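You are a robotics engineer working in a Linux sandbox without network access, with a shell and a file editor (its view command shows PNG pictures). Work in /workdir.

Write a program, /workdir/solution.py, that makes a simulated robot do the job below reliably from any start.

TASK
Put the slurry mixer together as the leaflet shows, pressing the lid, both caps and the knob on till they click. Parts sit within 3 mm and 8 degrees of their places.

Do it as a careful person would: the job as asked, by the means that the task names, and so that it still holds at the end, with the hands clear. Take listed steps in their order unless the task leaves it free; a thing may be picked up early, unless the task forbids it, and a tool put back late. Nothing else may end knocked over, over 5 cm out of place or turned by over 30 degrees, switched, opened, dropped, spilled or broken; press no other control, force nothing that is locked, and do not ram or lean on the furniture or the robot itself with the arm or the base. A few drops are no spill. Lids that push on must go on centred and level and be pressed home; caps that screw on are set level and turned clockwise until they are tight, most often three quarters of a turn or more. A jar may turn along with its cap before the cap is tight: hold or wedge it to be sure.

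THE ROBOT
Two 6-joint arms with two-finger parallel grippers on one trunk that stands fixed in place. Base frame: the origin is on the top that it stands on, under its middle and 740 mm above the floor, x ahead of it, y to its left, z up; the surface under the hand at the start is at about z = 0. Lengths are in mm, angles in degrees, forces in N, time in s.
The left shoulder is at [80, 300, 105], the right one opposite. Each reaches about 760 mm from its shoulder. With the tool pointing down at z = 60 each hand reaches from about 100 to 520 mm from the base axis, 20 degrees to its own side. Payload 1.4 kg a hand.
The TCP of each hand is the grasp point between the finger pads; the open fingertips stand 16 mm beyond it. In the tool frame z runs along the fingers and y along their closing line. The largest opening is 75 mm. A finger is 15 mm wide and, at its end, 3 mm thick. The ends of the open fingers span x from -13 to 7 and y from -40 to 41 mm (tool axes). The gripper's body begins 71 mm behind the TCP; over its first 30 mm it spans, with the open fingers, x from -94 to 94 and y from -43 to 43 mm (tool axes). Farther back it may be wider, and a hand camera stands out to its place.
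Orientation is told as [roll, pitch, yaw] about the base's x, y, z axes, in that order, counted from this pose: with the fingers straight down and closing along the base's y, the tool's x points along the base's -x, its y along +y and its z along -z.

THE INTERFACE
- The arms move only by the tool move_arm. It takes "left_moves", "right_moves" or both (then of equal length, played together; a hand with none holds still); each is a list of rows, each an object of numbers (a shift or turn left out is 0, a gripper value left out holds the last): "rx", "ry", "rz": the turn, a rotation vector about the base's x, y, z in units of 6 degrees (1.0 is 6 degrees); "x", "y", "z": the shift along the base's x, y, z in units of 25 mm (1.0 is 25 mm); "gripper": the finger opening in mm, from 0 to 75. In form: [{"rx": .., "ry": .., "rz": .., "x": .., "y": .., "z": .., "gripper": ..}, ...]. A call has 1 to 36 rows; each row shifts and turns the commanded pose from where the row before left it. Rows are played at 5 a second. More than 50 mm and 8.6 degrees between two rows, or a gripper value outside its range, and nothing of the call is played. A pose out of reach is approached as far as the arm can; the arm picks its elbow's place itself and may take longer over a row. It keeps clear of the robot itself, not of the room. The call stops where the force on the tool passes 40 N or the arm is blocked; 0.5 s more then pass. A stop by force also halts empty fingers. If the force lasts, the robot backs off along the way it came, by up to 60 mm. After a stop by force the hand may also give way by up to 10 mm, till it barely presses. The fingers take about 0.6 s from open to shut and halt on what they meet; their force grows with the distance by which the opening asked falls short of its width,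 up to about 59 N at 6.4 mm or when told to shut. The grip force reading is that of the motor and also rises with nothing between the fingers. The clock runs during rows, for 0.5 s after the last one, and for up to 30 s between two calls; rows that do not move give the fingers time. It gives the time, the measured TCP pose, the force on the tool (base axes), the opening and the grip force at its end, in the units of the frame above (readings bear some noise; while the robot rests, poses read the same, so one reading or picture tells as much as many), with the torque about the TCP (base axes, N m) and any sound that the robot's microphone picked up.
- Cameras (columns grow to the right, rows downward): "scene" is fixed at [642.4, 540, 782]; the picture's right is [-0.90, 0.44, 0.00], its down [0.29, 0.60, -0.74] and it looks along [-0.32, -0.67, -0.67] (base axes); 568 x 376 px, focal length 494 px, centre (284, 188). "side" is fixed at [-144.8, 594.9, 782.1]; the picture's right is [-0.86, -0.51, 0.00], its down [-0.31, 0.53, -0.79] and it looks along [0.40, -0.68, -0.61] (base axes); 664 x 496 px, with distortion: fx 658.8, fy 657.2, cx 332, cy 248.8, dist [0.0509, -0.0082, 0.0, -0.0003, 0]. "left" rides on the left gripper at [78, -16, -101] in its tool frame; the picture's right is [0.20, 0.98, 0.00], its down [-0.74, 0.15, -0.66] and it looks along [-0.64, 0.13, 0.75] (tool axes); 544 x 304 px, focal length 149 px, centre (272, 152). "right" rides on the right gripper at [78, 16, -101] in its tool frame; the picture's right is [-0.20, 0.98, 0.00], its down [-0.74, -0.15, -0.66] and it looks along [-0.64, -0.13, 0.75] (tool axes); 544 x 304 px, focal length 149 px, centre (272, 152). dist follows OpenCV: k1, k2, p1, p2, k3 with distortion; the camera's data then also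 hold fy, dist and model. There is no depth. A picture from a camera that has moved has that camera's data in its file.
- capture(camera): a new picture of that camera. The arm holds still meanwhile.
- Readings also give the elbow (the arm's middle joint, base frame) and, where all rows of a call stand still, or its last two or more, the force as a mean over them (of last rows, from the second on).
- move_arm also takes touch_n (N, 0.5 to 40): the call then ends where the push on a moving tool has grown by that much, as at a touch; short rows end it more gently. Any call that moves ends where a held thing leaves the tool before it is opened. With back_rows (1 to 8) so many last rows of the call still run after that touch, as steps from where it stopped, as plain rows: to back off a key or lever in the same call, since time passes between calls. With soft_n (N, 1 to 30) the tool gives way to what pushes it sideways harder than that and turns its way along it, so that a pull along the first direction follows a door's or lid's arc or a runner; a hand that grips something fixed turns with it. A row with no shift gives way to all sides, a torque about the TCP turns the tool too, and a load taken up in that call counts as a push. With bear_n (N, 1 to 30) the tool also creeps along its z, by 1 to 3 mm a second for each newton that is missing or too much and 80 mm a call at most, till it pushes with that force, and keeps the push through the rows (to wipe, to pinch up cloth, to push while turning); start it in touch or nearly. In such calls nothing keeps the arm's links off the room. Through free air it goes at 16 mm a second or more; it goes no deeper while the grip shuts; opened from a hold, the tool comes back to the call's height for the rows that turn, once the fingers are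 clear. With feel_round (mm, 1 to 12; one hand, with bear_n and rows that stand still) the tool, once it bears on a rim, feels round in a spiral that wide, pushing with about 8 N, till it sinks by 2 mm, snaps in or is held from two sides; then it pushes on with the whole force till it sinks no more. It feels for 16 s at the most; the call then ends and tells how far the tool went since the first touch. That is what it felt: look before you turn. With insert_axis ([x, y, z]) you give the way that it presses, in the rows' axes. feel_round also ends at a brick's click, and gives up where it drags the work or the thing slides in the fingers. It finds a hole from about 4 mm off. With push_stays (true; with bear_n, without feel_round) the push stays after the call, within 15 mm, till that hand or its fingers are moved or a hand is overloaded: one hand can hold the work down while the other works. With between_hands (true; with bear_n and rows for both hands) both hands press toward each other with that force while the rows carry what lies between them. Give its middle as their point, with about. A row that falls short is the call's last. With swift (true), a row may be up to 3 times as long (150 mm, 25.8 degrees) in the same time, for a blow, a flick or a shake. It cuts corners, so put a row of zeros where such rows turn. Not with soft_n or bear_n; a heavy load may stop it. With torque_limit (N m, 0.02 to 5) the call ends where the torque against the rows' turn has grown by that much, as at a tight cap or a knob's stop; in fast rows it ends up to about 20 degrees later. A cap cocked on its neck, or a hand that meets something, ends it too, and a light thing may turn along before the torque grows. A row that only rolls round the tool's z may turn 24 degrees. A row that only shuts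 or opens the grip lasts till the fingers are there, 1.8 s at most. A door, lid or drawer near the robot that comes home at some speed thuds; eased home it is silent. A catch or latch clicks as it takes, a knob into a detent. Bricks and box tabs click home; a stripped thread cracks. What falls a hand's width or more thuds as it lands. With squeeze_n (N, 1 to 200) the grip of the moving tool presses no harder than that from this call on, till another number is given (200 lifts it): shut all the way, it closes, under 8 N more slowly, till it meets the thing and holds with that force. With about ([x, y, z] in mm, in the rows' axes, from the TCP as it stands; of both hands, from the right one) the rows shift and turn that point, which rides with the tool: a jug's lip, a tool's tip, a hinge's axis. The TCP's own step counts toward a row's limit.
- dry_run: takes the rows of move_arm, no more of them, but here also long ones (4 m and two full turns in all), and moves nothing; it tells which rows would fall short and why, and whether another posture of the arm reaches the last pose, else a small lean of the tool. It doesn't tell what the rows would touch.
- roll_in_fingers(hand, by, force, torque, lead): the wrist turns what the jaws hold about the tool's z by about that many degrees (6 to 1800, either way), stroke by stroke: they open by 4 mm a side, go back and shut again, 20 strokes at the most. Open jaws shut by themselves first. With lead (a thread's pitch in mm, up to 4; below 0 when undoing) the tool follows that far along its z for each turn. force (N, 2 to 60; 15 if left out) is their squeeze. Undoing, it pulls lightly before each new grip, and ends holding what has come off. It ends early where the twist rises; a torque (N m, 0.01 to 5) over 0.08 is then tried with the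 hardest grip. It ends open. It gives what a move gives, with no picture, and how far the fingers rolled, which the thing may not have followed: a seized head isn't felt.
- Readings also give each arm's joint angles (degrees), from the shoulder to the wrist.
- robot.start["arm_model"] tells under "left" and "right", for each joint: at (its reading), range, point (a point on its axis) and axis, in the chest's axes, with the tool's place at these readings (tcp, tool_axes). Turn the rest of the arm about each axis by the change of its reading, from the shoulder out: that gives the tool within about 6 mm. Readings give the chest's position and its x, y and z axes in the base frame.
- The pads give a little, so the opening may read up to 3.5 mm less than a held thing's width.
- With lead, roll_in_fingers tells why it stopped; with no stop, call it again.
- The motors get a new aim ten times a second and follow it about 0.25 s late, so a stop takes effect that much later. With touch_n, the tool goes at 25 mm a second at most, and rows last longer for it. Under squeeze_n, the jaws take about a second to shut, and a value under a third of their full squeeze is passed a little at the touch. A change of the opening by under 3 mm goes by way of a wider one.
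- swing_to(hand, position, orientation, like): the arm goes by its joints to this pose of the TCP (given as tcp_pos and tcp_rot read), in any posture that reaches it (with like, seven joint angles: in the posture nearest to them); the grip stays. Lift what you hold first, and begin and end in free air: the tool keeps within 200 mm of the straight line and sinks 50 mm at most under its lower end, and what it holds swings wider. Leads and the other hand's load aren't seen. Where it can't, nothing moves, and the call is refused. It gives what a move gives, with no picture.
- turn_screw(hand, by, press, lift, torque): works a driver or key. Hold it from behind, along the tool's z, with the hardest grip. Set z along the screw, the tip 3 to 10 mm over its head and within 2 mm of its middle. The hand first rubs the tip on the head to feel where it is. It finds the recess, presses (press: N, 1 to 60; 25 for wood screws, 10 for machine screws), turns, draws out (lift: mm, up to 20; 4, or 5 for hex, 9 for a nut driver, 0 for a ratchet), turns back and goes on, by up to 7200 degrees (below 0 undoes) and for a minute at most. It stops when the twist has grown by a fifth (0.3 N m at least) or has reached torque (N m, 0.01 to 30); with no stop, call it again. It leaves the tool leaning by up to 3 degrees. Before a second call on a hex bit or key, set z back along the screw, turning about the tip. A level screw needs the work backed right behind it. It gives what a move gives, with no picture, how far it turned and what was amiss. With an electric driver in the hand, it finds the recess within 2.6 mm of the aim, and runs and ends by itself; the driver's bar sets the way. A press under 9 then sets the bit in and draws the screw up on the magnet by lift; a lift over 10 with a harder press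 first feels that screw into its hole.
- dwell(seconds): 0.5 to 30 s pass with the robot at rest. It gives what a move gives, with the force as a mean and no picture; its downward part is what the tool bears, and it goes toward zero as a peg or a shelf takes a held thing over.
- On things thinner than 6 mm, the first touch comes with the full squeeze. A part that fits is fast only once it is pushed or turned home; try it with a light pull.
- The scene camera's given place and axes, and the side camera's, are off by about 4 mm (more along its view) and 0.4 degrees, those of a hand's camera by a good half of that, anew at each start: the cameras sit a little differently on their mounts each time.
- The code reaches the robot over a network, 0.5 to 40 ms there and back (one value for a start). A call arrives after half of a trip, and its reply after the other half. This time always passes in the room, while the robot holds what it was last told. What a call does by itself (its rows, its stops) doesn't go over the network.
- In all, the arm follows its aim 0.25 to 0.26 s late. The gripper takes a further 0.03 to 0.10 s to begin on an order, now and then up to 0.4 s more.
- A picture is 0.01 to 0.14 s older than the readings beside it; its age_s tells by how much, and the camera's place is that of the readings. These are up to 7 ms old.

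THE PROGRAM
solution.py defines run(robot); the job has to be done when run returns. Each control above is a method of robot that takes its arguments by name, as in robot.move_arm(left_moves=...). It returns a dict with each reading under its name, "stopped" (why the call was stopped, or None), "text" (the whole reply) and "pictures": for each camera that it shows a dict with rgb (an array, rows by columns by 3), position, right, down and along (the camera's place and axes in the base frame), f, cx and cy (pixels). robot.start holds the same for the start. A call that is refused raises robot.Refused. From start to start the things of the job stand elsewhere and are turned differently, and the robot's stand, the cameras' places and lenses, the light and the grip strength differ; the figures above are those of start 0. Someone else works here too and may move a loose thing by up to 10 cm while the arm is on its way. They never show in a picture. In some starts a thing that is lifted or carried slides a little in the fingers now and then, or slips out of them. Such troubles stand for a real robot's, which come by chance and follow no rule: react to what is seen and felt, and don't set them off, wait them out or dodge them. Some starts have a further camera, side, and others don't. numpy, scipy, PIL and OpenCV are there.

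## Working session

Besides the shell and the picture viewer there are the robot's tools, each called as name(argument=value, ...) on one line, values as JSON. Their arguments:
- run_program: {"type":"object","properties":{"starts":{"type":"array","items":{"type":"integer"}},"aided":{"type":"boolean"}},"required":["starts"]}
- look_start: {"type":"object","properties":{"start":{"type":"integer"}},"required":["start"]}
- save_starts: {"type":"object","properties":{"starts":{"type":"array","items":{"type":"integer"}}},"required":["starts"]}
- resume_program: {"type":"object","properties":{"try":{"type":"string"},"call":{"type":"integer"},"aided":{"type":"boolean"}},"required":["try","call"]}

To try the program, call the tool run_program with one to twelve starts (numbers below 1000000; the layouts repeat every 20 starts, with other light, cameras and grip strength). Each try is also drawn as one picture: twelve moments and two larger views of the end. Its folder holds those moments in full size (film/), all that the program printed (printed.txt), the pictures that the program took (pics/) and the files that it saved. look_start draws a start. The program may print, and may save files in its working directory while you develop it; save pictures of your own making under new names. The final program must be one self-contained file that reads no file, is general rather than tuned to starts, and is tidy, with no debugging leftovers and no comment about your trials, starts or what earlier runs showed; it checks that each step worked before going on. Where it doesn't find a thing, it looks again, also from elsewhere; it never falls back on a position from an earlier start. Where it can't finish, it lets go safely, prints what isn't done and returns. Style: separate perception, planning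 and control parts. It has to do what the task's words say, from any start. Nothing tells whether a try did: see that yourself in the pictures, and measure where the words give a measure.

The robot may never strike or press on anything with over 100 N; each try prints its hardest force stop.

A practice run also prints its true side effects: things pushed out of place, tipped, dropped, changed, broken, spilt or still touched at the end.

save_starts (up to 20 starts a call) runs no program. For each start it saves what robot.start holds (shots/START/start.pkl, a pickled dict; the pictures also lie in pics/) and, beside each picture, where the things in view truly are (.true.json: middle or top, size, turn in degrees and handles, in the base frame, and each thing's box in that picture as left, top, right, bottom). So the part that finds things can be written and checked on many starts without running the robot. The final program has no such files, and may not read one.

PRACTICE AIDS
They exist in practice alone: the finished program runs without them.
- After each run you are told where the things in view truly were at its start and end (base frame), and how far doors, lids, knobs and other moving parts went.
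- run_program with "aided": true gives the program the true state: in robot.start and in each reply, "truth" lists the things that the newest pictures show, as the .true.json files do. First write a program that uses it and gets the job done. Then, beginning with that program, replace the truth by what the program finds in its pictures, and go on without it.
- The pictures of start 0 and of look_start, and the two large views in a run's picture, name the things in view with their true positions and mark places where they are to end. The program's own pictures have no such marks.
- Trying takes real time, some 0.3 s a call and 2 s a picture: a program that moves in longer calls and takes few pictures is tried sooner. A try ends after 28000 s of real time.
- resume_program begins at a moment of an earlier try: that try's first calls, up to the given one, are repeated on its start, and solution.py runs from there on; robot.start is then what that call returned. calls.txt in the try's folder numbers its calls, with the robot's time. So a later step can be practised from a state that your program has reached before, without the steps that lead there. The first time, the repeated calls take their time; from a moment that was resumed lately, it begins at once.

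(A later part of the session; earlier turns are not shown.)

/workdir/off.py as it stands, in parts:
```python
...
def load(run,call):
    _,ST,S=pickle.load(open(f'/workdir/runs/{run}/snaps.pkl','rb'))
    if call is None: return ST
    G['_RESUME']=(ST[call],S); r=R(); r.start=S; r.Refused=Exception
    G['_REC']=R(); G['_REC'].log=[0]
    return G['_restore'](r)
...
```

run_program(starts=[304,247,310,311,312,313,314,315,316,317,318,319], aided=true)

```text
start 304: the program ran to its end; ended at 1123 s after 484 calls; force stops 0; side effects: none; picture: runs/042_start304/film.png
truly, at the start (base frame, mm): mixer jug middle [445.0, -138.0, 55.0], turned -100.0 degrees; square shaft middle [416.0, 8.0, 81.0], turned -79.0 degrees; wire beater middle [126.0, -144.0, 15.0], turned 165.0 degrees; beater spacer middle [256.0, -145.0, 6.0], turned 0.0 degrees; wire beater middle [326.0, 39.0, 15.0], turned -6.0 degrees; shaft bush middle [270.0, -45.0, 12.0], turned -85.0 degrees; mixer crank middle [233.0, -262.0, 12.0], turned 109.0 degrees; mixer lid middle [346.0, -287.0, 13.0], turned -99.0 degrees; shaft cap middle [135.0, -240.0, 8.0], turned 41.0 degrees; crank knob middle [330.0, -123.0, 14.0], turned 34.0 degrees; spout cap middle [491.0, -326.0, 8.0], turned 77.0 degrees; broccoli crown middle [386.0, 279.0, 29.0], turned -146.0 degrees; broccoli crown middle [386.0, 207.0, 29.0], turned -99.0 degrees; pineapple chunk middle [312.0, 279.0, 18.0], turned -177.0 degrees; pineapple chunk middle [313.0, 206.0, 18.0], turned -130.0 degrees; vegetable board middle [314.0, 207.0, 5.0], turned -90.0 degrees
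truly, at the end (base frame, mm): mixer jug middle [445.0, -138.0, 55.0], turned -100.0 degrees; square shaft middle [449.0, -119.0, 83.0], turned -101.0 degrees; wire beater middle [449.0, -118.0, 44.0], turned 79.0 degrees; beater spacer middle [450.0, -118.0, 65.0], turned -11.0 degrees; wire beater middle [449.0, -118.0, 86.0], turned -9.0 degrees; shaft bush middle [449.0, -119.0, 126.0], turned -101.0 degrees; mixer crank middle [446.0, -139.0, 150.0], turned -101.0 degrees; mixer lid middle [449.0, -118.0, 115.0], turned -101.0 degrees; shaft cap middle [450.0, -120.0, 158.0], turned -20.0 degrees; crank knob middle [441.0, -161.0, 159.0], turned 31.0 degrees; spout cap middle [416.0, -112.0, 123.0], turned 102.0 degrees; pineapple chunk middle [312.0, 279.0, 18.0], turned -177.0 degrees; broccoli crown middle [386.0, 279.0, 29.0], turned -146.0 degrees; mushroom cap middle [242.0, 279.0, 21.0], turned 121.0 degrees; pineapple chunk middle [313.0, 206.0, 18.0], turned -130.0 degrees; broccoli crown middle [386.0, 207.0, 29.0], turned -99.0 degrees
Setback with the knob: it is not where it was
The mixer is put together.

start 247: the program ran to its end; ended at 1171 s after 514 calls; force stops 0; side effects: none; picture: runs/042_start247/film.png
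truly, at the start (base frame, mm): mixer jug middle [348.0, -127.0, 55.0], turned -160.0 degrees; square shaft middle [461.0, -2.0, 81.0], turned -67.0 degrees; wire beater middle [187.0, 29.0, 15.0], turned 172.0 degrees; beater spacer middle [205.0, -310.0, 6.0], turned 176.0 degrees; wire beater middle [324.0, 19.0, 15.0], turned 61.0 degrees; shaft bush middle [154.0, -318.0, 12.0], turned 97.0 degrees; mixer crank middle [146.0, -69.0, 12.0], turned 56.0 degrees; mixer lid middle [326.0, -287.0, 13.0], turned -132.0 degrees; shaft cap middle [214.0, -94.0, 8.0], turned -87.0 degrees; crank knob middle [181.0, -144.0, 14.0], turned -143.0 degrees; spout cap middle [80.0, -181.0, 8.0], turned 8.0 degrees; broccoli crown middle [386.0, 279.0, 29.0], turned -146.0 degrees; broccoli crown middle [386.0, 207.0, 29.0], turned -99.0 degrees; pineapple chunk middle [312.0, 279.0, 18.0], turned -177.0 degrees; pineapple chunk middle [313.0, 206.0, 18.0], turned -130.0 degrees; vegetable board middle [314.0, 207.0, 5.0], turned -90.0 degrees
truly, at the end (base frame, mm): mixer jug middle [348.0, -127.0, 55.0], turned -160.0 degrees; square shaft middle [367.0, -120.0, 83.0], turned -67.0 degrees; wire beater middle [367.0, -119.0, 85.0], turned 113.0 degrees; beater spacer middle [367.0, -120.0, 65.0], turned -68.0 degrees; wire beater middle [367.0, -120.0, 43.0], turned 109.0 degrees; shaft bush middle [367.0, -120.0, 126.0], turned -67.0 degrees; mixer crank middle [348.0, -127.0, 150.0], turned -160.0 degrees; mixer lid middle [366.0, -120.0, 115.0], turned -159.0 degrees; shaft cap middle [367.0, -120.0, 158.0], turned -112.0 degrees; crank knob middle [327.0, -134.0, 160.0], turned -149.0 degrees; spout cap middle [354.0, -88.0, 123.0], turned 102.0 degrees; pineapple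 chunk middle [312.0, 279.0, 18.0], turned -177.0 degrees; broccoli crown middle [386.0, 279.0, 29.0], turned -146.0 degrees; mushroom cap middle [242.0, 279.0, 21.0], turned 121.0 degrees; pineapple chunk middle [313.0, 206.0, 18.0], turned -130.0 degrees; mushroom cap middle [242.0, 207.0, 21.0], turned 168.0 degrees
Setback with the crank: it is not where it was
The mixer is put together.

start 310: the program ran to its end; ended at 857 s after 318 calls; force stops 0; side effects: mx stopper is still touched; picture: runs/042_start310/film.png
truly, at the start (base frame, mm): mixer jug middle [301.0, -112.0, 55.0], turned -87.0 degrees; square shaft middle [451.0, -9.0, 81.0], turned -70.0 degrees; wire beater middle [110.0, -101.0, 15.0], turned -13.0 degrees; beater spacer middle [388.0, -174.0, 6.0], turned 179.0 degrees; wire beater middle [264.0, 25.0, 15.0], turned 114.0 degrees; shaft bush middle [185.0, -131.0, 12.0], turned 177.0 degrees; mixer crank middle [280.0, -300.0, 12.0], turned 128.0 degrees; mixer lid middle [395.0, -291.0, 13.0], turned -114.0 degrees; shaft cap middle [196.0, -175.0, 8.0], turned 12.0 degrees; crank knob middle [212.0, -231.0, 14.0], turned -120.0 degrees; spout cap middle [219.0, -59.0, 8.0], turned -36.0 degrees; broccoli crown middle [386.0, 279.0, 29.0], turned -146.0 degrees; broccoli crown middle [386.0, 207.0, 29.0], turned -99.0 degrees; pineapple chunk middle [312.0, 279.0, 18.0], turned -177.0 degrees; pineapple chunk middle [313.0, 206.0, 18.0], turned -130.0 degrees; vegetable board middle [314.0, 207.0, 5.0], turned -90.0 degrees
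truly, at the end (base frame, mm): mixer jug middle [245.0, -161.0, 44.0], turned -68.0 degrees; square shaft middle [215.0, -160.0, 57.0], turned -79.0 degrees; wire beater middle [249.0, -141.0, 52.0], turned -79.0 degrees; beater spacer middle [231.0, -151.0, 54.0], turned 121.0 degrees; wire beater middle [212.0, -161.0, 56.0], turned 101.0 degrees; shaft bush middle [178.0, -120.0, 12.0], turned -177.0 degrees; mixer crank middle [280.0, -300.0, 12.0], turned 128.0 degrees; mixer lid middle [187.0, -175.0, 65.0], turned -68.0 degrees; shaft cap middle [194.0, -174.0, 8.0], turned 11.0 degrees; crank knob middle [212.0, -231.0, 14.0], turned -120.0 degrees; spout cap middle [-191.0, -277.0, 67.0], turned -31.0 degrees; pineapple chunk middle [312.0, 279.0, 18.0], turned -177.0 degrees; broccoli crown middle [386.0, 279.0, 29.0], turned -146.0 degrees; mushroom cap middle [242.0, 279.0, 21.0], turned 121.0 degrees; pineapple chunk middle [313.0, 206.0, 18.0], turned -130.0 degrees; broccoli crown middle [386.0, 207.0, 29.0], turned -99.0 degrees
Setback with the spout cap: the arm fell short
Setback with the spout cap: the arm fell short
Setback with the spout cap: the right hand was held up
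Setback with the spout cap: the arm fell short
Setback with the spout cap: the right hand was held up
Setback with the spout cap: the right hand was held up
Setback with the spout cap: the right hand was held up
Setback with the spout cap: the right hand was held up
Setback with the spout cap: the right hand was held up
Setback with the spout cap: the arm fell short
Setback with the spout cap: there is no way to carry it
Setback with the spout cap: there is no way to carry it
Setback with the spout cap: the right arm finds no free way back
Setback with the spout cap: there is no way to carry it
Stopped: the spout cap could not be put in its place. Not put on: spout cap, bush, crank, shaft cap, knob
Setback with the spout cap: there is no way to carry it
Setback with the spout cap: there is no way to carry it
Setback with the spout cap: there is no way to carry it
Setback with the spout cap: the right arm finds no free way back
Setback with the spout cap: there is no way to carry it
Setback with the spout cap: there is no way to carry it
Setback with the spout cap: the right arm finds no free way back
Setback with the spout cap: there is no way to carry it
Setback with the spout cap: there is no way to carry it
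Setback with the spout cap: the right arm finds no free way back
Setback with the spout cap: there is no way to carry it
Setback with the spout cap: there is no way to carry it
Setback with the spout cap: the right arm finds no free way back
Setback with the spout cap: there is no way to carry it
The hands could not be put away: the spout cap could not be put in its place

start 311: the program ran to its end; ended at 1100 s after 462 calls; force stops 0; side effects: none; picture: runs/042_start311/film.png
truly, at the start (base frame, mm): mixer jug middle [350.0, -106.0, 55.0], turned 9.0 degrees; square shaft middle [473.0, -27.0, 81.0], turned -102.0 degrees; wire beater middle [220.0, 37.0, 15.0], turned -92.0 degrees; beater spacer middle [458.0, -286.0, 6.0], turned -106.0 degrees; wire beater middle [373.0, 42.0, 15.0], turned -94.0 degrees; shaft bush middle [206.0, -309.0, 12.0], turned 108.0 degrees; mixer crank middle [210.0, -219.0, 12.0], turned -65.0 degrees; mixer lid middle [133.0, -86.0, 13.0], turned 67.0 degrees; shaft cap middle [112.0, -196.0, 8.0], turned 56.0 degrees; crank knob middle [296.0, -229.0, 14.0], turned 49.0 degrees; spout cap middle [158.0, -229.0, 8.0], turned 76.0 degrees; broccoli crown middle [386.0, 279.0, 29.0], turned -146.0 degrees; broccoli crown middle [386.0, 207.0, 29.0], turned -99.0 degrees; pineapple chunk middle [312.0, 279.0, 18.0], turned -177.0 degrees; pineapple chunk middle [313.0, 206.0, 18.0], turned -130.0 degrees; vegetable board middle [314.0, 207.0, 5.0], turned -90.0 degrees
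truly, at the end (base frame, mm): mixer jug middle [350.0, -106.0, 55.0], turned 9.0 degrees; square shaft middle [331.0, -109.0, 83.0], turned -81.0 degrees; wire beater middle [331.0, -108.0, 85.0], turned -80.0 degrees; beater spacer middle [331.0, -109.0, 65.0], turned -81.0 degrees; wire beater middle [331.0, -109.0, 43.0], turned -79.0 degrees; shaft bush middle [331.0, -109.0, 126.0], turned -168.0 degrees; mixer crank middle [351.0, -106.0, 150.0], turned 9.0 degrees; mixer lid middle [331.0, -109.0, 115.0], turned 9.0 degrees; shaft cap middle [331.0, -109.0, 158.0], turned -48.0 degrees; crank knob middle [373.0, -102.0, 159.0], turned 57.0 degrees; spout cap middle [336.0, -143.0, 123.0], turned -20.0 degrees; pineapple chunk middle [312.0, 279.0, 18.0], turned -177.0 degrees; broccoli crown middle [386.0, 279.0, 29.0], turned -146.0 degrees; mushroom cap middle [242.0, 279.0, 21.0], turned 121.0 degrees; pineapple chunk middle [313.0, 206.0, 18.0], turned -130.0 degrees; broccoli crown middle [386.0, 207.0, 29.0], turned -99.0 degrees
Setback with the shaft cap: the arm fell short
Setback with the shaft cap: the arm fell short
The mixer is put together.

start 312: the program ran to its end; ended at 1086 s after 469 calls; force stops 0; side effects: none; picture: runs/042_start312/film.png
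truly, at the start (base frame, mm): mixer jug middle [302.0, -146.0, 55.0], turned -76.0 degrees; square shaft middle [483.0, 31.0, 81.0], turned -88.0 degrees; wire beater middle [235.0, 17.0, 15.0], turned -176.0 degrees; beater spacer middle [151.0, -250.0, 6.0], turned -3.0 degrees; wire beater middle [384.0, -3.0, 15.0], turned 171.0 degrees; shaft bush middle [445.0, -143.0, 12.0], turned 159.0 degrees; mixer crank middle [139.0, -186.0, 12.0], turned 30.0 degrees; mixer lid middle [280.0, -308.0, 13.0], turned -178.0 degrees; shaft cap middle [449.0, -284.0, 8.0], turned 108.0 degrees; crank knob middle [141.0, 57.0, 14.0], turned 41.0 degrees; spout cap middle [202.0, -222.0, 8.0], turned 36.0 degrees; broccoli crown middle [386.0, 279.0, 29.0], turned -146.0 degrees; broccoli crown middle [386.0, 207.0, 29.0], turned -99.0 degrees; pineapple chunk middle [312.0, 279.0, 18.0], turned -177.0 degrees; pineapple chunk middle [313.0, 206.0, 18.0], turned -130.0 degrees; vegetable board middle [314.0, 207.0, 5.0], turned -90.0 degrees
truly, at the end (base frame, mm): mixer jug middle [302.0, -146.0, 55.0], turned -75.0 degrees; square shaft middle [297.0, -126.0, 83.0], turned -74.0 degrees; wire beater middle [297.0, -126.0, 43.0], turned -166.0 degrees; beater spacer middle [296.0, -126.0, 65.0], turned -164.0 degrees; wire beater middle [297.0, -126.0, 85.0], turned -165.0 degrees; shaft bush middle [297.0, -126.0, 126.0], turned 106.0 degrees; mixer crank middle [302.0, -145.0, 150.0], turned -75.0 degrees; mixer lid middle [297.0, -126.0, 115.0], turned -75.0 degrees; shaft cap middle [297.0, -126.0, 158.0], turned 145.0 degrees; crank knob middle [308.0, -167.0, 160.0], turned -5.0 degrees; spout cap middle [264.0, -135.0, 123.0], turned 74.0 degrees; pineapple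 chunk middle [312.0, 279.0, 18.0], turned -177.0 degrees; broccoli crown middle [386.0, 279.0, 29.0], turned -146.0 degrees; mushroom cap middle [242.0, 279.0, 21.0], turned 121.0 degrees; pineapple chunk middle [313.0, 206.0, 18.0], turned -130.0 degrees; broccoli crown middle [386.0, 207.0, 29.0], turned -99.0 degrees
The mixer is put together.

start 313: the program ran to its end; ended at 1233 s after 528 calls; force stops 0; side effects: none; picture: runs/042_start313/film.png
truly, at the start (base frame, mm): mixer jug middle [337.0, -138.0, 55.0], turned -90.0 degrees; square shaft middle [466.0, 32.0, 81.0], turned -93.0 degrees; wire beater middle [262.0, 11.0, 15.0], turned -99.0 degrees; beater spacer middle [220.0, -194.0, 6.0], turned 60.0 degrees; wire beater middle [373.0, 6.0, 15.0], turned -77.0 degrees; shaft bush middle [188.0, 41.0, 12.0], turned 171.0 degrees; mixer crank middle [303.0, -261.0, 12.0], turned 114.0 degrees; mixer lid middle [458.0, -259.0, 13.0], turned -98.0 degrees; shaft cap middle [432.0, -123.0, 8.0], turned -46.0 degrees; crank knob middle [204.0, -104.0, 14.0], turned 52.0 degrees; spout cap middle [157.0, -64.0, 8.0], turned 36.0 degrees; broccoli crown middle [386.0, 279.0, 29.0], turned -146.0 degrees; broccoli crown middle [386.0, 207.0, 29.0], turned -99.0 degrees; pineapple chunk middle [312.0, 279.0, 18.0], turned -177.0 degrees; pineapple chunk middle [313.0, 206.0, 18.0], turned -130.0 degrees; vegetable board middle [314.0, 207.0, 5.0], turned -90.0 degrees
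truly, at the end (base frame, mm): mixer jug middle [338.0, -138.0, 55.0], turned -90.0 degrees; square shaft middle [337.0, -118.0, 83.0], turned -90.0 degrees; wire beater middle [338.0, -118.0, 44.0], turned -91.0 degrees; beater spacer middle [338.0, -119.0, 65.0], turned 88.0 degrees; wire beater middle [338.0, -118.0, 86.0], turned -91.0 degrees; shaft bush middle [338.0, -119.0, 126.0], turned -179.0 degrees; mixer crank middle [338.0, -139.0, 150.0], turned -90.0 degrees; mixer lid middle [338.0, -118.0, 115.0], turned -89.0 degrees; shaft cap middle [337.0, -119.0, 158.0], turned -138.0 degrees; crank knob middle [337.0, -162.0, 159.0], turned 20.0 degrees; spout cap middle [304.0, -119.0, 123.0], turned 8.0 degrees; pineapple chunk middle [312.0, 279.0, 18.0], turned -177.0 degrees; broccoli crown middle [386.0, 279.0, 29.0], turned -146.0 degrees; mushroom cap middle [242.0, 279.0, 21.0], turned 121.0 degrees; pineapple chunk middle [313.0, 206.0, 18.0], turned -130.0 degrees; broccoli crown middle [386.0, 207.0, 29.0], turned -99.0 degrees
Setback with the shaft cap: stopped in row 9 (right hand): the arm was blocked (hand on something outside); the commanded pose is now the measured one
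The mixer is put together.

start 314: the program ran to its end; ended at 1170 s after 534 calls; force stops 0; side effects: none; picture: runs/042_start314/film.png
truly, at the start (base frame, mm): mixer jug middle [349.0, -117.0, 55.0], turned -83.0 degrees; square shaft middle [472.0, -33.0, 81.0], turned -89.0 degrees; wire beater middle [214.0, 29.0, 15.0], turned -112.0 degrees; beater spacer middle [432.0, -104.0, 6.0], turned 60.0 degrees; wire beater middle [369.0, 32.0, 15.0], turned 117.0 degrees; shaft bush middle [221.0, -308.0, 12.0], turned 128.0 degrees; mixer crank middle [248.0, -98.0, 12.0], turned -115.0 degrees; mixer lid middle [434.0, -269.0, 13.0], turned 82.0 degrees; shaft cap middle [181.0, -63.0, 8.0], turned 81.0 degrees; crank knob middle [443.0, -155.0, 14.0], turned 21.0 degrees; spout cap middle [146.0, -119.0, 8.0], turned -89.0 degrees; broccoli crown middle [386.0, 279.0, 29.0], turned -146.0 degrees; broccoli crown middle [386.0, 207.0, 29.0], turned -99.0 degrees; pineapple chunk middle [312.0, 279.0, 18.0], turned -177.0 degrees; pineapple chunk middle [313.0, 206.0, 18.0], turned -130.0 degrees; vegetable board middle [314.0, 207.0, 5.0], turned -90.0 degrees
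truly, at the end (base frame, mm): mixer jug middle [349.0, -117.0, 55.0], turned -83.0 degrees; square shaft middle [347.0, -97.0, 83.0], turned -82.0 degrees; wire beater middle [347.0, -97.0, 85.0], turned -172.0 degrees; beater spacer middle [346.0, -96.0, 65.0], turned 97.0 degrees; wire beater middle [347.0, -97.0, 44.0], turned -173.0 degrees; shaft bush middle [346.0, -97.0, 126.0], turned -169.0 degrees; mixer crank middle [349.0, -117.0, 150.0], turned -83.0 degrees; mixer lid middle [347.0, -97.0, 115.0], turned -83.0 degrees; shaft cap middle [347.0, -97.0, 158.0], turned 50.0 degrees; crank knob middle [352.0, -139.0, 159.0], turned 2.0 degrees; spout cap middle [313.0, -101.0, 123.0], turned -103.0 degrees; pineapple chunk middle [312.0, 279.0, 18.0], turned -177.0 degrees; broccoli crown middle [386.0, 279.0, 29.0], turned -146.0 degrees; mushroom cap middle [242.0, 279.0, 21.0], turned 121.0 degrees; pineapple chunk middle [313.0, 206.0, 18.0], turned -130.0 degrees; broccoli crown middle [386.0, 207.0, 29.0], turned -99.0 degrees
Setback with the lid: stopped in row 8 (right hand): the held thing left the tool; the commanded pose is now the measured one
Setback with the lid: it has to be grasped another way
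The mixer is put together.

start 315: the program ran to its end; ended at 1050 s after 457 calls; force stops 0; side effects: none; picture: runs/042_start315/film.png
truly, at the start (base frame, mm): mixer jug middle [387.0, -121.0, 55.0], turned -90.0 degrees; square shaft middle [462.0, -8.0, 81.0], turned -95.0 degrees; wire beater middle [129.0, -57.0, 15.0], turned 72.0 degrees; beater spacer middle [217.0, -228.0, 6.0], turned -89.0 degrees; wire beater middle [271.0, 38.0, 15.0], turned -106.0 degrees; shaft bush middle [176.0, -169.0, 12.0], turned -19.0 degrees; mixer crank middle [241.0, -91.0, 12.0], turned 93.0 degrees; mixer lid middle [406.0, -291.0, 13.0], turned 10.0 degrees; shaft cap middle [479.0, -116.0, 8.0], turned -129.0 degrees; crank knob middle [257.0, -234.0, 14.0], turned 31.0 degrees; spout cap middle [310.0, -314.0, 8.0], turned -117.0 degrees; broccoli crown middle [386.0, 279.0, 29.0], turned -146.0 degrees; broccoli crown middle [386.0, 207.0, 29.0], turned -99.0 degrees; pineapple chunk middle [312.0, 279.0, 18.0], turned -177.0 degrees; pineapple chunk middle [313.0, 206.0, 18.0], turned -130.0 degrees; vegetable board middle [314.0, 207.0, 5.0], turned -90.0 degrees
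truly, at the end (base frame, mm): mixer jug middle [387.0, -121.0, 55.0], turned -90.0 degrees; square shaft middle [386.0, -102.0, 83.0], turned -91.0 degrees; wire beater middle [386.0, -101.0, 44.0], turned 1.0 degrees; beater spacer middle [386.0, -101.0, 65.0], turned -92.0 degrees; wire beater middle [386.0, -102.0, 86.0], turned -91.0 degrees; shaft bush middle [386.0, -102.0, 126.0], turned -2.0 degrees; mixer crank middle [385.0, -122.0, 150.0], turned -91.0 degrees; mixer lid middle [387.0, -101.0, 115.0], turned -90.0 degrees; shaft cap middle [386.0, -102.0, 158.0], turned 162.0 degrees; crank knob middle [385.0, -145.0, 159.0], turned 60.0 degrees; spout cap middle [353.0, -101.0, 123.0], turned -80.0 degrees; pineapple chunk middle [312.0, 279.0, 18.0], turned -177.0 degrees; broccoli crown middle [386.0, 279.0, 29.0], turned -146.0 degrees; mushroom cap middle [242.0, 279.0, 21.0], turned 121.0 degrees; pineapple chunk middle [313.0, 206.0, 18.0], turned -130.0 degrees; broccoli crown middle [386.0, 207.0, 29.0], turned -99.0 degrees
The mixer is put together.

start 316: the program ran to its end; ended at 1252 s after 517 calls; force stops 0; side effects: none; picture: runs/042_start316/film.png
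truly, at the start (base frame, mm): mixer jug middle [432.0, -129.0, 55.0], turned -116.0 degrees; square shaft middle [468.0, 3.0, 81.0], turned -91.0 degrees; wire beater middle [136.0, 27.0, 15.0], turned 104.0 degrees; beater spacer middle [327.0, -122.0, 6.0], turned -175.0 degrees; wire beater middle [304.0, 31.0, 15.0], turned -43.0 degrees; shaft bush middle [201.0, -279.0, 12.0], turned 180.0 degrees; mixer crank middle [264.0, -314.0, 12.0], turned 101.0 degrees; mixer lid middle [102.0, -136.0, 13.0], turned -114.0 degrees; shaft cap middle [373.0, -291.0, 8.0], turned -23.0 degrees; crank knob middle [228.0, -83.0, 14.0], turned -164.0 degrees; spout cap middle [213.0, -146.0, 8.0], turned -148.0 degrees; broccoli crown middle [386.0, 279.0, 29.0], turned -146.0 degrees; broccoli crown middle [386.0, 207.0, 29.0], turned -99.0 degrees; pineapple chunk middle [312.0, 279.0, 18.0], turned -177.0 degrees; pineapple chunk middle [313.0, 206.0, 18.0], turned -130.0 degrees; vegetable board middle [314.0, 207.0, 5.0], turned -90.0 degrees
truly, at the end (base frame, mm): mixer jug middle [432.0, -129.0, 55.0], turned -116.0 degrees; square shaft middle [441.0, -111.0, 83.0], turned -26.0 degrees; wire beater middle [441.0, -111.0, 86.0], turned 60.0 degrees; beater spacer middle [440.0, -111.0, 65.0], turned 153.0 degrees; wire beater middle [441.0, -111.0, 44.0], turned -27.0 degrees; shaft bush middle [441.0, -111.0, 126.0], turned -119.0 degrees; mixer crank middle [431.0, -130.0, 150.0], turned -116.0 degrees; mixer lid middle [441.0, -111.0, 115.0], turned -115.0 degrees; shaft cap middle [440.0, -112.0, 158.0], turned 2.0 degrees; crank knob middle [422.0, -150.0, 159.0], turned 168.0 degrees; spout cap middle [410.0, -97.0, 123.0], turned -169.0 degrees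; pineapple chunk middle [312.0, 279.0, 18.0], turned -177.0 degrees; broccoli crown middle [386.0, 279.0, 29.0], turned -146.0 degrees; mushroom cap middle [242.0, 279.0, 21.0], turned 121.0 degrees; pineapple chunk middle [313.0, 206.0, 18.0], turned -130.0 degrees; broccoli crown middle [386.0, 207.0, 29.0], turned -99.0 degrees
Setback with the lid: it is not where it was
The mixer is put together.

start 317: the program ran to its end; ended at 949 s after 429 calls; force stops 0; side effects: none; picture: runs/042_start317/film.png
truly, at the start (base frame, mm): mixer jug middle [346.0, -116.0, 55.0], turned -89.0 degrees; square shaft middle [427.0, 11.0, 81.0], turned -94.0 degrees; wire beater middle [167.0, -36.0, 15.0], turned 23.0 degrees; beater spacer middle [455.0, -60.0, 6.0], turned -36.0 degrees; wire beater middle [298.0, 34.0, 15.0], turned -102.0 degrees; shaft bush middle [475.0, -111.0, 12.0], turned -12.0 degrees; mixer crank middle [251.0, -306.0, 12.0], turned 12.0 degrees; mixer lid middle [459.0, -285.0, 13.0], turned 170.0 degrees; shaft cap middle [164.0, -155.0, 8.0], turned -39.0 degrees; crank knob middle [244.0, -219.0, 14.0], turned -76.0 degrees; spout cap middle [216.0, -157.0, 8.0], turned -98.0 degrees; broccoli crown middle [386.0, 279.0, 29.0], turned -146.0 degrees; broccoli crown middle [386.0, 207.0, 29.0], turned -99.0 degrees; pineapple chunk middle [312.0, 279.0, 18.0], turned -177.0 degrees; pineapple chunk middle [313.0, 206.0, 18.0], turned -130.0 degrees; vegetable board middle [314.0, 207.0, 5.0], turned -90.0 degrees
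truly, at the end (base frame, mm): mixer jug middle [346.0, -116.0, 55.0], turned -89.0 degrees; square shaft middle [346.0, -96.0, 83.0], turned 180.0 degrees; wire beater middle [347.0, -95.0, 85.0], turned 3.0 degrees; beater spacer middle [347.0, -95.0, 65.0], turned -90.0 degrees; wire beater middle [347.0, -95.0, 43.0], turned -87.0 degrees; shaft bush middle [346.0, -96.0, 126.0], turned 1.0 degrees; mixer crank middle [347.0, -116.0, 150.0], turned -90.0 degrees; mixer lid middle [346.0, -96.0, 115.0], turned -89.0 degrees; shaft cap middle [346.0, -96.0, 158.0], turned -31.0 degrees; crank knob middle [346.0, -138.0, 160.0], turned -53.0 degrees; spout cap middle [312.0, -97.0, 123.0], turned -90.0 degrees; pineapple chunk middle [312.0, 279.0, 18.0], turned -177.0 degrees; broccoli crown middle [386.0, 279.0, 29.0], turned -146.0 degrees; mushroom cap middle [242.0, 279.0, 21.0], turned 121.0 degrees; pineapple chunk middle [313.0, 206.0, 18.0], turned -130.0 degrees; broccoli crown middle [386.0, 207.0, 29.0], turned -99.0 degrees
The mixer is put together.

start 318: the program ran to its end; ended at 1168 s after 503 calls; force stops 0; side effects: none; picture: runs/042_start318/film.png
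truly, at the start (base frame, mm): mixer jug middle [335.0, -118.0, 55.0], turned -2.0 degrees; square shaft middle [464.0, 21.0, 81.0], turned -90.0 degrees; wire beater middle [146.0, 17.0, 15.0], turned 82.0 degrees; beater spacer middle [370.0, 1.0, 6.0], turned -133.0 degrees; wire beater middle [251.0, 33.0, 15.0], turned -79.0 degrees; shaft bush middle [486.0, -45.0, 12.0], turned 65.0 degrees; mixer crank middle [186.0, -65.0, 12.0], turned 147.0 degrees; mixer lid middle [401.0, -340.0, 13.0], turned -20.0 degrees; shaft cap middle [303.0, -332.0, 8.0], turned 122.0 degrees; crank knob middle [274.0, -272.0, 14.0], turned 88.0 degrees; spout cap middle [222.0, -208.0, 8.0], turned 84.0 degrees; broccoli crown middle [386.0, 279.0, 29.0], turned -146.0 degrees; broccoli crown middle [386.0, 207.0, 29.0], turned -99.0 degrees; pineapple chunk middle [312.0, 279.0, 18.0], turned -177.0 degrees; pineapple chunk middle [313.0, 206.0, 18.0], turned -130.0 degrees; vegetable board middle [314.0, 207.0, 5.0], turned -90.0 degrees
truly, at the end (base frame, mm): mixer jug middle [335.0, -118.0, 55.0], turned -2.0 degrees; square shaft middle [315.0, -118.0, 83.0], turned -90.0 degrees; wire beater middle [315.0, -118.0, 44.0], turned 92.0 degrees; beater spacer middle [315.0, -118.0, 65.0], turned -87.0 degrees; wire beater middle [315.0, -118.0, 86.0], turned -88.0 degrees; shaft bush middle [315.0, -118.0, 126.0], turned 92.0 degrees; mixer crank middle [336.0, -119.0, 150.0], turned -3.0 degrees; mixer lid middle [315.0, -117.0, 115.0], turned -3.0 degrees; shaft cap middle [316.0, -118.0, 158.0], turned 161.0 degrees; crank knob middle [358.0, -120.0, 159.0], turned 105.0 degrees; spout cap middle [314.0, -151.0, 123.0], turned 126.0 degrees; pineapple chunk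 middle [312.0, 279.0, 18.0], turned -177.0 degrees; broccoli crown middle [386.0, 279.0, 29.0], turned -146.0 degrees; mushroom cap middle [242.0, 279.0, 21.0], turned 121.0 degrees; pineapple chunk middle [313.0, 206.0, 18.0], turned -130.0 degrees; broccoli crown middle [386.0, 207.0, 29.0], turned -99.0 degrees
Setback with the lid: it is not where it was
The mixer is put together.

start 319: the program ran to its end; ended at 1255 s after 533 calls; force stops 0; side effects: none; picture: runs/042_start319/film.png
truly, at the start (base frame, mm): mixer jug middle [354.0, -115.0, 55.0], turned -86.0 degrees; square shaft middle [461.0, 1.0, 81.0], turned -83.0 degrees; wire beater middle [226.0, -66.0, 15.0], turned -28.0 degrees; beater spacer middle [225.0, -167.0, 6.0], turned -126.0 degrees; wire beater middle [356.0, 18.0, 15.0], turned -74.0 degrees; shaft bush middle [484.0, -188.0, 12.0], turned -157.0 degrees; mixer crank middle [128.0, -48.0, 12.0], turned -164.0 degrees; mixer lid middle [315.0, -268.0, 13.0], turned 97.0 degrees; shaft cap middle [489.0, -240.0, 8.0], turned 78.0 degrees; crank knob middle [116.0, -2.0, 14.0], turned 173.0 degrees; spout cap middle [175.0, -160.0, 8.0], turned -110.0 degrees; broccoli crown middle [386.0, 279.0, 29.0], turned -146.0 degrees; broccoli crown middle [386.0, 207.0, 29.0], turned -99.0 degrees; pineapple chunk middle [312.0, 279.0, 18.0], turned -177.0 degrees; pineapple chunk middle [313.0, 206.0, 18.0], turned -130.0 degrees; vegetable board middle [314.0, 207.0, 5.0], turned -90.0 degrees
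truly, at the end (base frame, mm): mixer jug middle [354.0, -115.0, 55.0], turned -86.0 degrees; square shaft middle [353.0, -95.0, 83.0], turned -85.0 degrees; wire beater middle [352.0, -94.0, 43.0], turned -87.0 degrees; beater spacer middle [352.0, -94.0, 65.0], turned -88.0 degrees; wire beater middle [352.0, -95.0, 85.0], turned -88.0 degrees; shaft bush middle [352.0, -95.0, 126.0], turned -175.0 degrees; mixer crank middle [353.0, -115.0, 150.0], turned -86.0 degrees; mixer lid middle [353.0, -95.0, 115.0], turned -86.0 degrees; shaft cap middle [352.0, -95.0, 158.0], turned 114.0 degrees; crank knob middle [355.0, -137.0, 160.0], turned 129.0 degrees; spout cap middle [319.0, -97.0, 123.0], turned -100.0 degrees; pineapple chunk middle [312.0, 279.0, 18.0], turned -177.0 degrees; broccoli crown middle [386.0, 279.0, 29.0], turned -146.0 degrees; mushroom cap middle [242.0, 279.0, 21.0], turned 121.0 degrees; pineapple chunk middle [313.0, 206.0, 18.0], turned -130.0 degrees; broccoli crown middle [386.0, 207.0, 29.0], turned -99.0 degrees
Setback with the knob: it is not where it was
The mixer is put together.
```

```bash
cd /workdir && grep -n "SETBACK" runs/042_start310/notes.txt | head -5; awk '$1>=225 && $1<=275' runs/042_start310/notes.txt | grep -v "drift\|checkjug" | cut -c1-330 | head -70
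```

```text
288:270 SETBACK the arm fell short
290:273 SETBACK the arm fell short
292:281 SETBACK the right hand was held up
294:284 SETBACK the arm fell short
295:287 SETBACK the right hand was held up
225 in [-0.29  0.26 -6.48] [-0.6, 0.1, 3.9]
227 watch jug 0.55 [-0.64  0.97  0.   -0.    0.   -0.27] shaft 0.48 [-0.07 -0.1  -0.03 -0.5   0.15  0.06] lid 0.64 [-0.01  0.05  0.07 -0.06  1.61  0.11]
227 jugmatch 2 0.55 [0.37, 0.59] [301.35 -93.3    0.  ]
227 seen [-0.41 -0.05 -6.37] [([301.0, -92.0, 116.0], -87.0, 0, [103.0, 129.0])]
228 press 8 [-0.1, -1.1, 4.0] 0
229 press 14 [-1.2, 0.5, 10.8] 0
230 TEXT heard: snap
230 press 20 [-1.2, 0.1, 15.7] 1
233 placed lid [([300.0, -93.0, 115.0], -87.0, 0, [102.0, 128.0])] [([302.0, -112.0, 55.0], -87.0, 0, [0.0, 110.0])]
235 SAVE 5 cpu 118
235 grasp spout cap 36.73 True tilt 45 [ 71. -17. 151.  10. 118.  37.] [ 45. -30. 133.  30.  90.   4.]
240 confirm spout cap 0.79 [-0.55 -0.21  0.    0.   -0.   -0.  ]
241 down [0.53 2.14 1.47 0.42 0.03 0.26]
242 confirm spout cap 0.64 [ 0.73  0.17  0.   -0.    0.   -0.  ]
243 down [-0.03  1.88  0.9   0.31 -0.09  0.22]
244   settle [ 0.41 -0.54  0.24  0.15 -0.04  0.07]
245 grip 20.00
247 hold 0.58 0.59 [ 0.05  0.36 -0.15  0.02 -2.46 -0.03] [ 0.39  0.41 -0.58  0.03 -1.49 -0.03] 20.00
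250 hold 0.70 0.72 [ 0.28  0.34 -0.69 -0.01  0.48  0.01] [ 0.93  0.34 -0.24  0.07  6.68 -0.06] 20.00
250 watch lid 0.70 [ 0.    0.02  0.09 -0.08 -0.2   0.82] jug 0.54 [ 0.01  0.15 -0.   -0.   -0.   -0.96] shaft 0.34 [-0.17 -0.11 -0.01 -0.16  0.2  -0.31] spout cap 0.58 [ 0.24  0.24 -0.52 -0.33  0.51  0.  ]
250 jugmatch 1 0.70 [0.7] [300.56 -93.98   0.  ]
254 hold 0.51 0.50 [-0.55 -0.03  0.18  0.87 -0.65 -0.89] [-0.56  0.02  0.32  0.59 -1.53 -0.6 ] 20.00
254 watch lid 0.66 [-0.03 -0.06  0.27 -0.17  0.14  0.45] jug 0.43 [-1.74  0.87  0.    0.    0.   -0.87] shaft 0.34 [-0.13  0.03  0.06 -0.03  0.16 -0.49] spout cap 0.50 [ 0.17  0.85  0.12 -2.19 -0.12 -0.  ]
254 jugmatch 2 0.66 [0.66, 0.66] [301.21 -92.21   0.  ]
257 watch lid 0.64 [-0.09 -0.1   0.33 -0.18  0.2   0.71] jug 0.43 [-1.46  0.54  0.   -0.    0.   -0.91] shaft 0.28 [-0.02 -0.1   0.05 -0.08  0.1  -0.02] spout cap 0.56 [-0.2   0.21  0.82 -0.45  1.78  0.  ]
257 jugmatch 2 0.64 [0.65, 0.6] [300.89 -92.5    0.  ]
257 lined [-0.2   0.43  9.49] miss [ 0.52  0.13  0.73 -0.1  -0.18 -0.2 ]
259   settle [-0.34  0.4   0.27  0.09  0.06  0.04]
261 watch lid 0.64 [-0.02 -0.08  0.35 -0.12  0.18  0.7 ] jug 0.48 [-1.53  0.75  0.    0.    0.   -1.28] shaft 0.29 [-0.01  0.03  0.05  0.    0.1   0.51] spout cap 0.45 [ 0.05 -0.32 -0.33 -0.26  0.82  0.  ]
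261 jugmatch 2 0.64 [0.65, 0.59] [301.09 -92.42   0.  ]
261 lined [0.81 0.69 2.91] miss [ 0.77 -0.17  0.23  0.04  0.06 -0.12]
262   settle [-0.18  0.47  0.62 -0.01  0.14 -0.08]
264 watch lid 0.62 [-0.07 -0.08  0.39 -0.18  0.2   0.69] jug 0.44 [-1.53  0.7   0.    0.    0.   -1.27] shaft 0.29 [-0.11  0.01  0.04 -0.06  0.14  0.53] spout cap 0.49 [-0.31 -0.29  0.05 -0.36  0.98  0.  ]
264 jugmatch 2 0.62 [0.64, 0.57] [301.04 -92.43   0.  ]
264 lined [-0.06  0.1   3.36] miss [ 0.28  0.76  0.42 -0.11  0.2  -0.12]
265 in [ 0.44  0.82 -5.07] [-2.4, -1.1, 2.4]
267 watch lid 0.66 [-0.05 -0.13  0.38 -0.29  0.06  0.21] jug 0.46 [-1.62  0.69  0.   -0.    0.   -1.95] shaft 0.31 [-0.06  0.01  0.03  0.07  0.15  0.59] spout cap 0.42 [ 0.5  -0.05  0.09  0.87 -0.22 -0.  ]
267 jugmatch 2 0.66 [0.67, 0.61] [301.04 -92.33   0.  ]
267 seen [ 0.47  0.58 -4.8 ] [([267.0, -95.0, 124.0], -19.0, 7, [115.0, 133.0])]
268 press 8 [-0.3, 3.4, 6.1] 0
269 press 14 [1.3, 3.4, 11.2] 0
270 TEXT right hand out of reach, approached as far as the arm can: row 5 (row 5: the arm would meet the robot's body; short by 3.0 mm and 1.0 degrees)
270 SETBACK the arm fell short
273 TEXT right hand out of reach, approached as far as the arm can: row 3 (row 3: the arm would meet the robot's body; short by 16.0 mm and 3.0 degrees)
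273 SETBACK the arm fell short
275 RESYNC right [ 0.27 -0.15 -1.25 -0.68 -2.42 -0.19] [ 40. -32. 130.  56.  92.   4.]
```

```bash
cd /workdir && grep -B8 -A3 "SETBACK" runs/042_start311/notes.txt | cut -c1-330; echo; grep -B10 -A3 "SETBACK" runs/042_start313/notes.txt | cut -c1-330; grep -n "grip" runs/042_start304/notes.txt
```

```text
349 placed crank [([351.0, -105.0, 149.0], 10.0, 6, [134.0, 164.0])] [([350.0, -106.0, 55.0], 9.0, 0, [0.0, 110.0])]
351 SAVE 8 cpu 146
351 grasp shaft cap 34.17 True tilt -30 [ 21.  -0. 144.  62.  71.  30.] [ 13.   1. 104.  69.  59. 101.]
354 drift [-0.8 -1.1 -0.   0.   0.3 -0.2]
354 checkjug 0.42
356 drift [-2.3  1.5 -0.4  0.2 -0.3 -0.1]
356 confirm shaft cap 0.75 [-0.02 -0.03  0.   -0.   -0.   -0.  ]
357 TEXT right hand out of reach, approached as far as the arm can: row 8 (row 8: the arm would meet the robot's body; short by 6.0 mm and 1.0 degrees)
357 SETBACK the arm fell short
359 grasp shaft cap 34.33 True tilt -30 [ 21.  -1. 144.  62.  71.  31.] [ 14.   0. 104.  68.  59. 102.]
362 drift [-2.2  0.6  2.2 -0.1 -0.9 -0.5]
362 confirm shaft cap 0.78 [-0.09  0.11  0.   -0.   -0.   -0.  ]
363 down [ 2.64 -3.32 -1.95 -0.05 -1.05  0.66]
364   settle [ 3.08 -2.58 -1.66 -0.89 -0.87  0.77]
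365 TEXT right hand out of reach, approached as far as the arm can: row 4 (row 4: the arm would meet the robot's body; short by 4.0 mm and 2.0 degrees)
365 SETBACK the arm fell short
367 grasp shaft cap 32.21 True tilt -15 [ 42.  -8. 142.  61.  81.  25.] [  49.    3.   95.   76.  103. -113.]
370 drift [-2.8  0.9  1.5 -0.1 -0.2 -0.1]
370 confirm shaft cap 0.80 [-0.01 -0.02  0.   -0.    0.   -0.  ]

421 lined [ 0.39 -0.74  4.02] miss [ 0.59  0.12  1.12  0.19 -0.28 -0.43]
422 in [ 1.03 -0.78 -7.19] [-0.6, -0.9, 2.2]
424 drift [-0.5 -0.5 -1.4 -0.3  0.3  0. ] [ 0.4  0.2  0.   0.2  0.1 -0. ]
424 watch lid 0.63 [-0.01  0.02 -0.06 -0.23 -0.52  0.86] jug 0.76 [-0.04  0.2  -0.   -0.    0.   -0.58] crank 0.46 [-0.21  0.03  0.26 -0.17  4.09  0.31] shaft -0.31 [-0.19  0.02  0.16  0.36  0.42 -0.86] shaft cap 0.42 [-0.3   0.57 -0.73 -1.31  0.36 -0.  ]
424 jugmatch 2 0.76 [0.62, 0.76] [ 333.07 -116.77    0.  ]
424 seen [ 0.38 -1.13 -7.99] [([339.0, -118.0, 159.0], -126.0, 7, [150.0, 169.0])]
425 press 8 [0.4, 1.2, 6.2] 0
426 press 14 [-2.1, 0.4, 10.9] 0
427 press 20 [0.5, 1.0, 16.8] 0
428 TEXT stops so far: 1 stopped in row 9 (right hand): the arm was blocked (hand on something outside); the commanded pose is now the measured one
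428 SETBACK stopped in row 9 (right hand): the arm was blocked (hand on something outside); the commanded pose is now the measured one
429 TEXT stops so far: 1
430 TEXT stops so far: 1
432 TEXT stops so far: 1
24:51 grip 7.40
66:87 grip 16.40
107:122 grip 16.60
153:159 grip 16.60
194:193 grip 27.20
251:242 grip 19.80
292:278 grip 23.50
347:321 grip 4.80
397:364 grip 19.80
461:445 grip 20.80
```

```bash
cd /workdir && python3 - <<'EOF'
import pickle,numpy as np
np.set_printoptions(precision=1,suppress=True,linewidth=200)
L=pickle.load(open('runs/042_start310/log.pkl','rb'))
for i in list(range(262,292)):
    n,kw,o=L[i]
    if n=='capture': continue
    if n=='dry_run': print(i,'dry',list(kw)[0],o['text'][:150].replace('\n',' ')); continue
    side='right' if 'right_moves' in kw else 'left'
    rows=kw[side+'_moves']
    tot=np.array([[r.get(k,0) for k in ("x","y","z","rx","ry","rz")] for r in rows]).sum(0)*[25,25,25,6,6,6]
    print(i,side,len(rows),tot,'->',np.array(o[side+'_tcp_pos']),np.array(o[side+'_tcp_rot']),np.array(o[side+'_joint angles'])[[0,1,3,4,5,6]],np.array(o[side+'_ft_force']), [l[:140] for l in o['text'].split('\n') if 'reach' in l or 'heard' in l or 'stop' in l])
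EOF
grep -n "class Kinematics" -A75 m/c_build.py
```

```text
262 right 34 [-0.7  0.7  0.1  0.6 -0.6 -0.1] -> [258.1 -96.8 148.8] [ 10.1 -48.1  34.4] [ 42.5 -32.1 133.4  29.9  85.9   5.4] [ 0.  -0.2 -0.6] []
265 right 18 [ -0.3  -0.1 -14.6   1.   -0.6  -0.1] -> [258.5 -97.8 140.2] [ 10.8 -50.1  33.7] [ 42.1 -33.9 137.4  25.7  85.7   5.4] [-2.4 -1.1  2.4] []
268 right 9 [-23.8 -25.1 -35.8  -7.6   7.7  -0.4] -> [257.4 -99.4 138.2] [ 10.5 -49.6  33.9] [ 42.1 -33.9 137.5  26.2  85.7   5.3] [-0.3  3.4  6.1] []
269 right 9 [-21.7 -20.9 -25.9  -6.1   6.3  -0.1] -> [ 255.8 -100.5  133.1] [ 10.1 -48.3  34.3] [ 42.2 -33.4 137.6  26.8  85.8   5.3] [ 1.3  3.4 11.2] []
270 right 9 [-23.7 -22.6 -20.5  -6.1   6.3  -0.1] -> [ 255.1 -101.1  131.7] [ 10.  -48.   34.4] [ 42.2 -33.3 137.7  26.9  85.8   5.2] [-0.3  3.  16.2] ["right hand out of reach, approached as far as the arm can: row 5 (row 5: the arm would meet the robot's body; short by 3.0 mm and 1.0 degree"]
271 right 4 [0. 0. 0. 0. 0. 0.] -> [ 255.1 -101.1  131.7] [ 10.1 -48.   34.4] [ 42.2 -33.3 137.7  26.9  85.7   5.2] [-1.3  3.1 15. ] []
272 right 18 [ 0.9 -0.7 69.6  0.4 -0.2  0. ] -> [ 216.9 -147.1  136.2] [  5.3 -30.3  36.5] [ 41.2 -30.9 127.   53.2  87.1   4. ] [2.2 0.9 0.6] []
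273 right 3 [-38.4 -44.9 -63.6 -13.3  12.3  -1. ] -> [ 213.1 -159.8  123. ] [  3.2 -28.3  36.3] [ 40.9 -31.8 129.8  53.7  88.9   4. ] [-2.5 -2.6 27.6] ["right hand out of reach, approached as far as the arm can: row 3 (row 3: the arm would meet the robot's body; short by 16.0 mm and 3.0 degre"]
274 right 4 [0. 0. 0. 0. 0. 0.] -> [ 212.6 -163.7  121.5] [  2.3 -27.6  36.2] [ 40.8 -31.8 129.8  54.3  89.8   4. ] [-3.6 -2.5 27.3] []
275 right 9 [ 0.3 -3.5  4.6 -0.7 -0.2 -0.6] -> [ 212.2 -174.4  117.9] [ -0.2 -25.7  35.8] [ 40.5 -31.5 130.   56.   92.3   4.3] [-2.5 -5.1 19.6] []
276 right 12 [ 0.4 10.6  8.3  2.9 -0.2  1.6] -> [ 211.4 -171.1  120.7] [ -0.1 -26.   36.9] [ 41.2 -31.5 129.4  56.2  92.    3.8] [-2.5 -4.3 14.9] []
277 dry left_moves every row is in reach
278 left 25 [-42.7 311.  132.1  -0.2  -7.5  40.4] -> [312.4 299.4 251.9] [  0.2 -35.   -0.1] [  0.3 -20.1  95.3  69.8  90.3   0.1] [-0.3  0.1 -1. ] []
279 dry right_moves every row is in reach
280 right 26 [-33.2 120.2 -51.6  15.2 -15.4  25.9] -> [131.7 -74.6  31.2] [  8.1 -31.7  60.6] [ 68.3 -25.1 149.1  23.7  86.    6.6] [ 0.2  2.2 -0.8] []
281 right 3 [-47.7 -30.5 -43.3 -15.4   8.4   3.6] -> [122.8 -68.4  19. ] [  4.2 -26.9  64.2] [ 73.3 -17.9 145.9  24.8  90.    8.2] [ 7.5 -5.8 16.2] []
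282 right 4 [0. 0. 0. 0. 0. 0.] -> [122.4 -68.2  18.9] [  4.2 -26.8  64. ] [ 73.4 -17.8 145.9  24.8  90.1   8.4] [ 5.4 -6.9 18. ] []
283 right 16 [-8.7  5.4 37.9 -5.9 -0.8  1.5] -> [ 79.2 -98.5  30.5] [  5.3 -10.5  66.2] [ 79.5 -13.1 137.3  44.4  87.3  13.1] [1.2 0.7 0.1] []
284 right 3 [-43.9 -29.3 -38.8 -14.4   7.8   2.6] -> [  65.8 -102.3   17.3] [ 3.  -4.  68.7] [ 83.4  -6.1 135.1  46.3  88.1  14.7] [10.  -1.5 23.7] ["right hand out of reach, approached as far as the arm can: row 3 (row 3: the arm would meet the robot's body; short by 10.0 mm and 2.0 degre"]
285 right 4 [0. 0. 0. 0. 0. 0.] -> [  65.8 -102.3   17.3] [ 3.  -4.  68.7] [ 83.5  -6.1 135.1  46.3  88.1  14.7] [11.1 -2.5 22.4] []
286 right 16 [ 0.8 -0.2 51.   0.3 -0.   0. ] -> [  44.6 -122.4   48.5] [ 6.8  2.9 68.2] [ 84.2  -8.2 130.7  58.4  82.7  16.1] [ 0.7 -1.2  0.3] []
287 right 1 [-21.9 -19.2 -19.1  -5.    6.1  -0.4] -> [  25.1 -142.2   33.8] [ 9.7  9.6 68.1] [ 85.3  -5.9 134.5  57.6  77.9  17.3] [ 1.7 -1.4  2.7] []
288 right 4 [0. 0. 0. 0. 0. 0.] -> [  22.5 -139.6   33.6] [10.7  9.4 68. ] [ 85.4  -5.9 134.6  57.   77.   17.7] [ 1.4 -0.2  2.6] []
289 right 16 [-21.4 -18.1  35.2  -4.6   6.   -0.5] -> [   1.1 -158.9   64.6] [14.7 16.3 68.4] [ 86.5  -7.7 131.8  66.8  71.   18.5] [ 1.8 -1.8  0.4] []
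290 right 1 [-22.2 -18.5 -19.2  -5.    6.2  -0.5] -> [ -19.  -179.3   49.2] [17.8 23.2 69.3] [ 88.5  -4.9 137.   64.   65.6  19.5] [ 2.  -0.8  2.4] []
291 right 4 [0. 0. 0. 0. 0. 0.] -> [ -21.6 -176.1   48.7] [18.9 22.8 69.3] [ 88.6  -4.9 137.1  63.1  64.7  19.7] [1.9 0.7 2.2] []
40:class Kinematics:
41-    """An arm as its motors see it. Joint angles and poses may come in stacks."""
42-
43-    SQUARE = np.array([0, 0, 90, 90, 90, 0.0])      # upper arm upright, forearm level, fingers down
44-    STRETCHED = 24.0                                # the elbow is not opened beyond this
45-
46-    def __init__(self, start, side):
47-        model, chest = start["arm_model"][side], np.round(start["chest position"])
48-        self.limits = np.array(model["range"], float)[JOINTS]
49-        self.limits[2, 0] = self.STRETCHED
50-        self.zero = np.array(model["at"])[JOINTS]
51-        self.points = np.array(model["point"])[JOINTS] + chest
52-        self.axes = unit(np.array(model["axis"])[JOINTS])
53-        square = self.links(self.SQUARE)
54-        self.zero = self.SQUARE
55-        self.tool = pose(apply(square[5], model["tcp"] + chest), FINGERS_DOWN)
56-        self.axes = np.array([link[:3, :3] @ axis for link, axis in zip(square, self.axes)]).round()
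57-        self.points = np.array([apply(link, point) for link, point in zip(square, self.points)]).round()
58-        self.points[4:] = (*self.points[3, :2], self.points[4, 2])
59-        self.foot = self.points[0] * (1, 1, 0)
60-
61-    def links(self, q):
62-        """How each of the six links has moved from the reference posture."""
63-        turns = rot((np.asarray(q, float) - self.zero)[..., None] * self.axes)
64-        links = pose(self.points - np.einsum("...jab,jb->...ja", turns, self.points), turns)
65-        for j in range(1, 6):
66-            links[..., j, :, :] = links[..., j - 1, :, :] @ links[..., j, :, :]
67-        return links
68-
69-    def forward(self, q):
70-        return self.links(q)[..., 5, :, :] @ self.tool
71-
72-    def backward(self, tool):
73-        """Joint angles with the elbow up; beyond the limits where the pose is out of reach."""
74-        shoulder, elbow, fore, wrist = self.points[1:5] - self.foot
75-        at = apply(tool, apply(inverse(self.tool), self.points[4])) - self.foot
76-        swing = bearing(at)
77-        m = rot(np.multiply.outer(-swing, UP)) @ tool[..., :3, :3] @ FINGERS_DOWN
78-        pitch = np.arctan2(m[..., 0, 2], m[..., 2, 2])
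79-        lean, roll = -np.arcsin(m[..., 1, 2].clip(-1, 1)), np.arctan2(m[..., 1, 0], m[..., 1, 1])
80-        out = norm(at[..., :2], axis=-1) - shoulder[0] + norm(fore - wrist) * np.sin(pitch)
81-        up = at[..., 2] - shoulder[2] + norm(fore - wrist) * np.cos(pitch)
82-        a, b, c = norm(elbow - shoulder), norm(fore - elbow), np.hypot(out, up)
83-        lift = np.arctan2(out, up) - np.arccos(np.clip((a * a + c * c - b * b) / (2 * a * c), -1, 1))
84-        bend = np.arccos(np.clip((c * c - a * a - b * b) / (2 * a * b), -1, 1)) - np.arccos((fore - elbow)[2] / b)
85-        turns = np.stack([np.radians(swing), lift, bend, pitch - lift - bend, lean, roll], -1)
86-        return self.zero + np.degrees(turns) * self.axes.sum(1)
87-
88-    def room(self, q):
89-        """Degrees to the nearest joint limit."""
90-        return np.minimum(q - self.limits[:, 0], self.limits[:, 1] - q).min(-1)
91-
92-    def within(self, q, room):
93-        """The nearest posture that leaves this room to all joint limits."""
94-        return np.clip(q, self.limits[:, 0] + room, self.limits[:, 1] - room)
95-
96-    def loads(self, q):
97-        """The links' weight on shoulder, elbow and wrist, in units of about that on a level forearm."""
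98-        pitch = np.radians(np.cumsum((q - self.SQUARE)[..., 1:4], -1))
99-        hand = -0.4 * np.sin(pitch[..., 2])
100-        fore = hand + np.cos(pitch[..., 1] - 0.24)
101-        return np.stack([fore + 1.6 * np.sin(pitch[..., 0]), fore, hand], -1)
102-
103-    def levers(self, q, point):
104-        """How a point that rides on the hand moves with each joint, in mm per radian."""
105-        links = self.links(q)
106-        return np.array([np.cross(link[:3, :3] @ axis, point - apply(link, at))
107-                         for link, axis, at in zip(links, self.axes, self.points)])
108-
109-
110-class Unknown:
111-    """Numbers to be estimated, each expected within its sigma of zero."""
112-
113-    def __init__(self, sigma):
114-        self.sigma = np.maximum(np.array(sigma, float), 1e-3)
115-        self.value = np.zeros(len(self.sigma))
```

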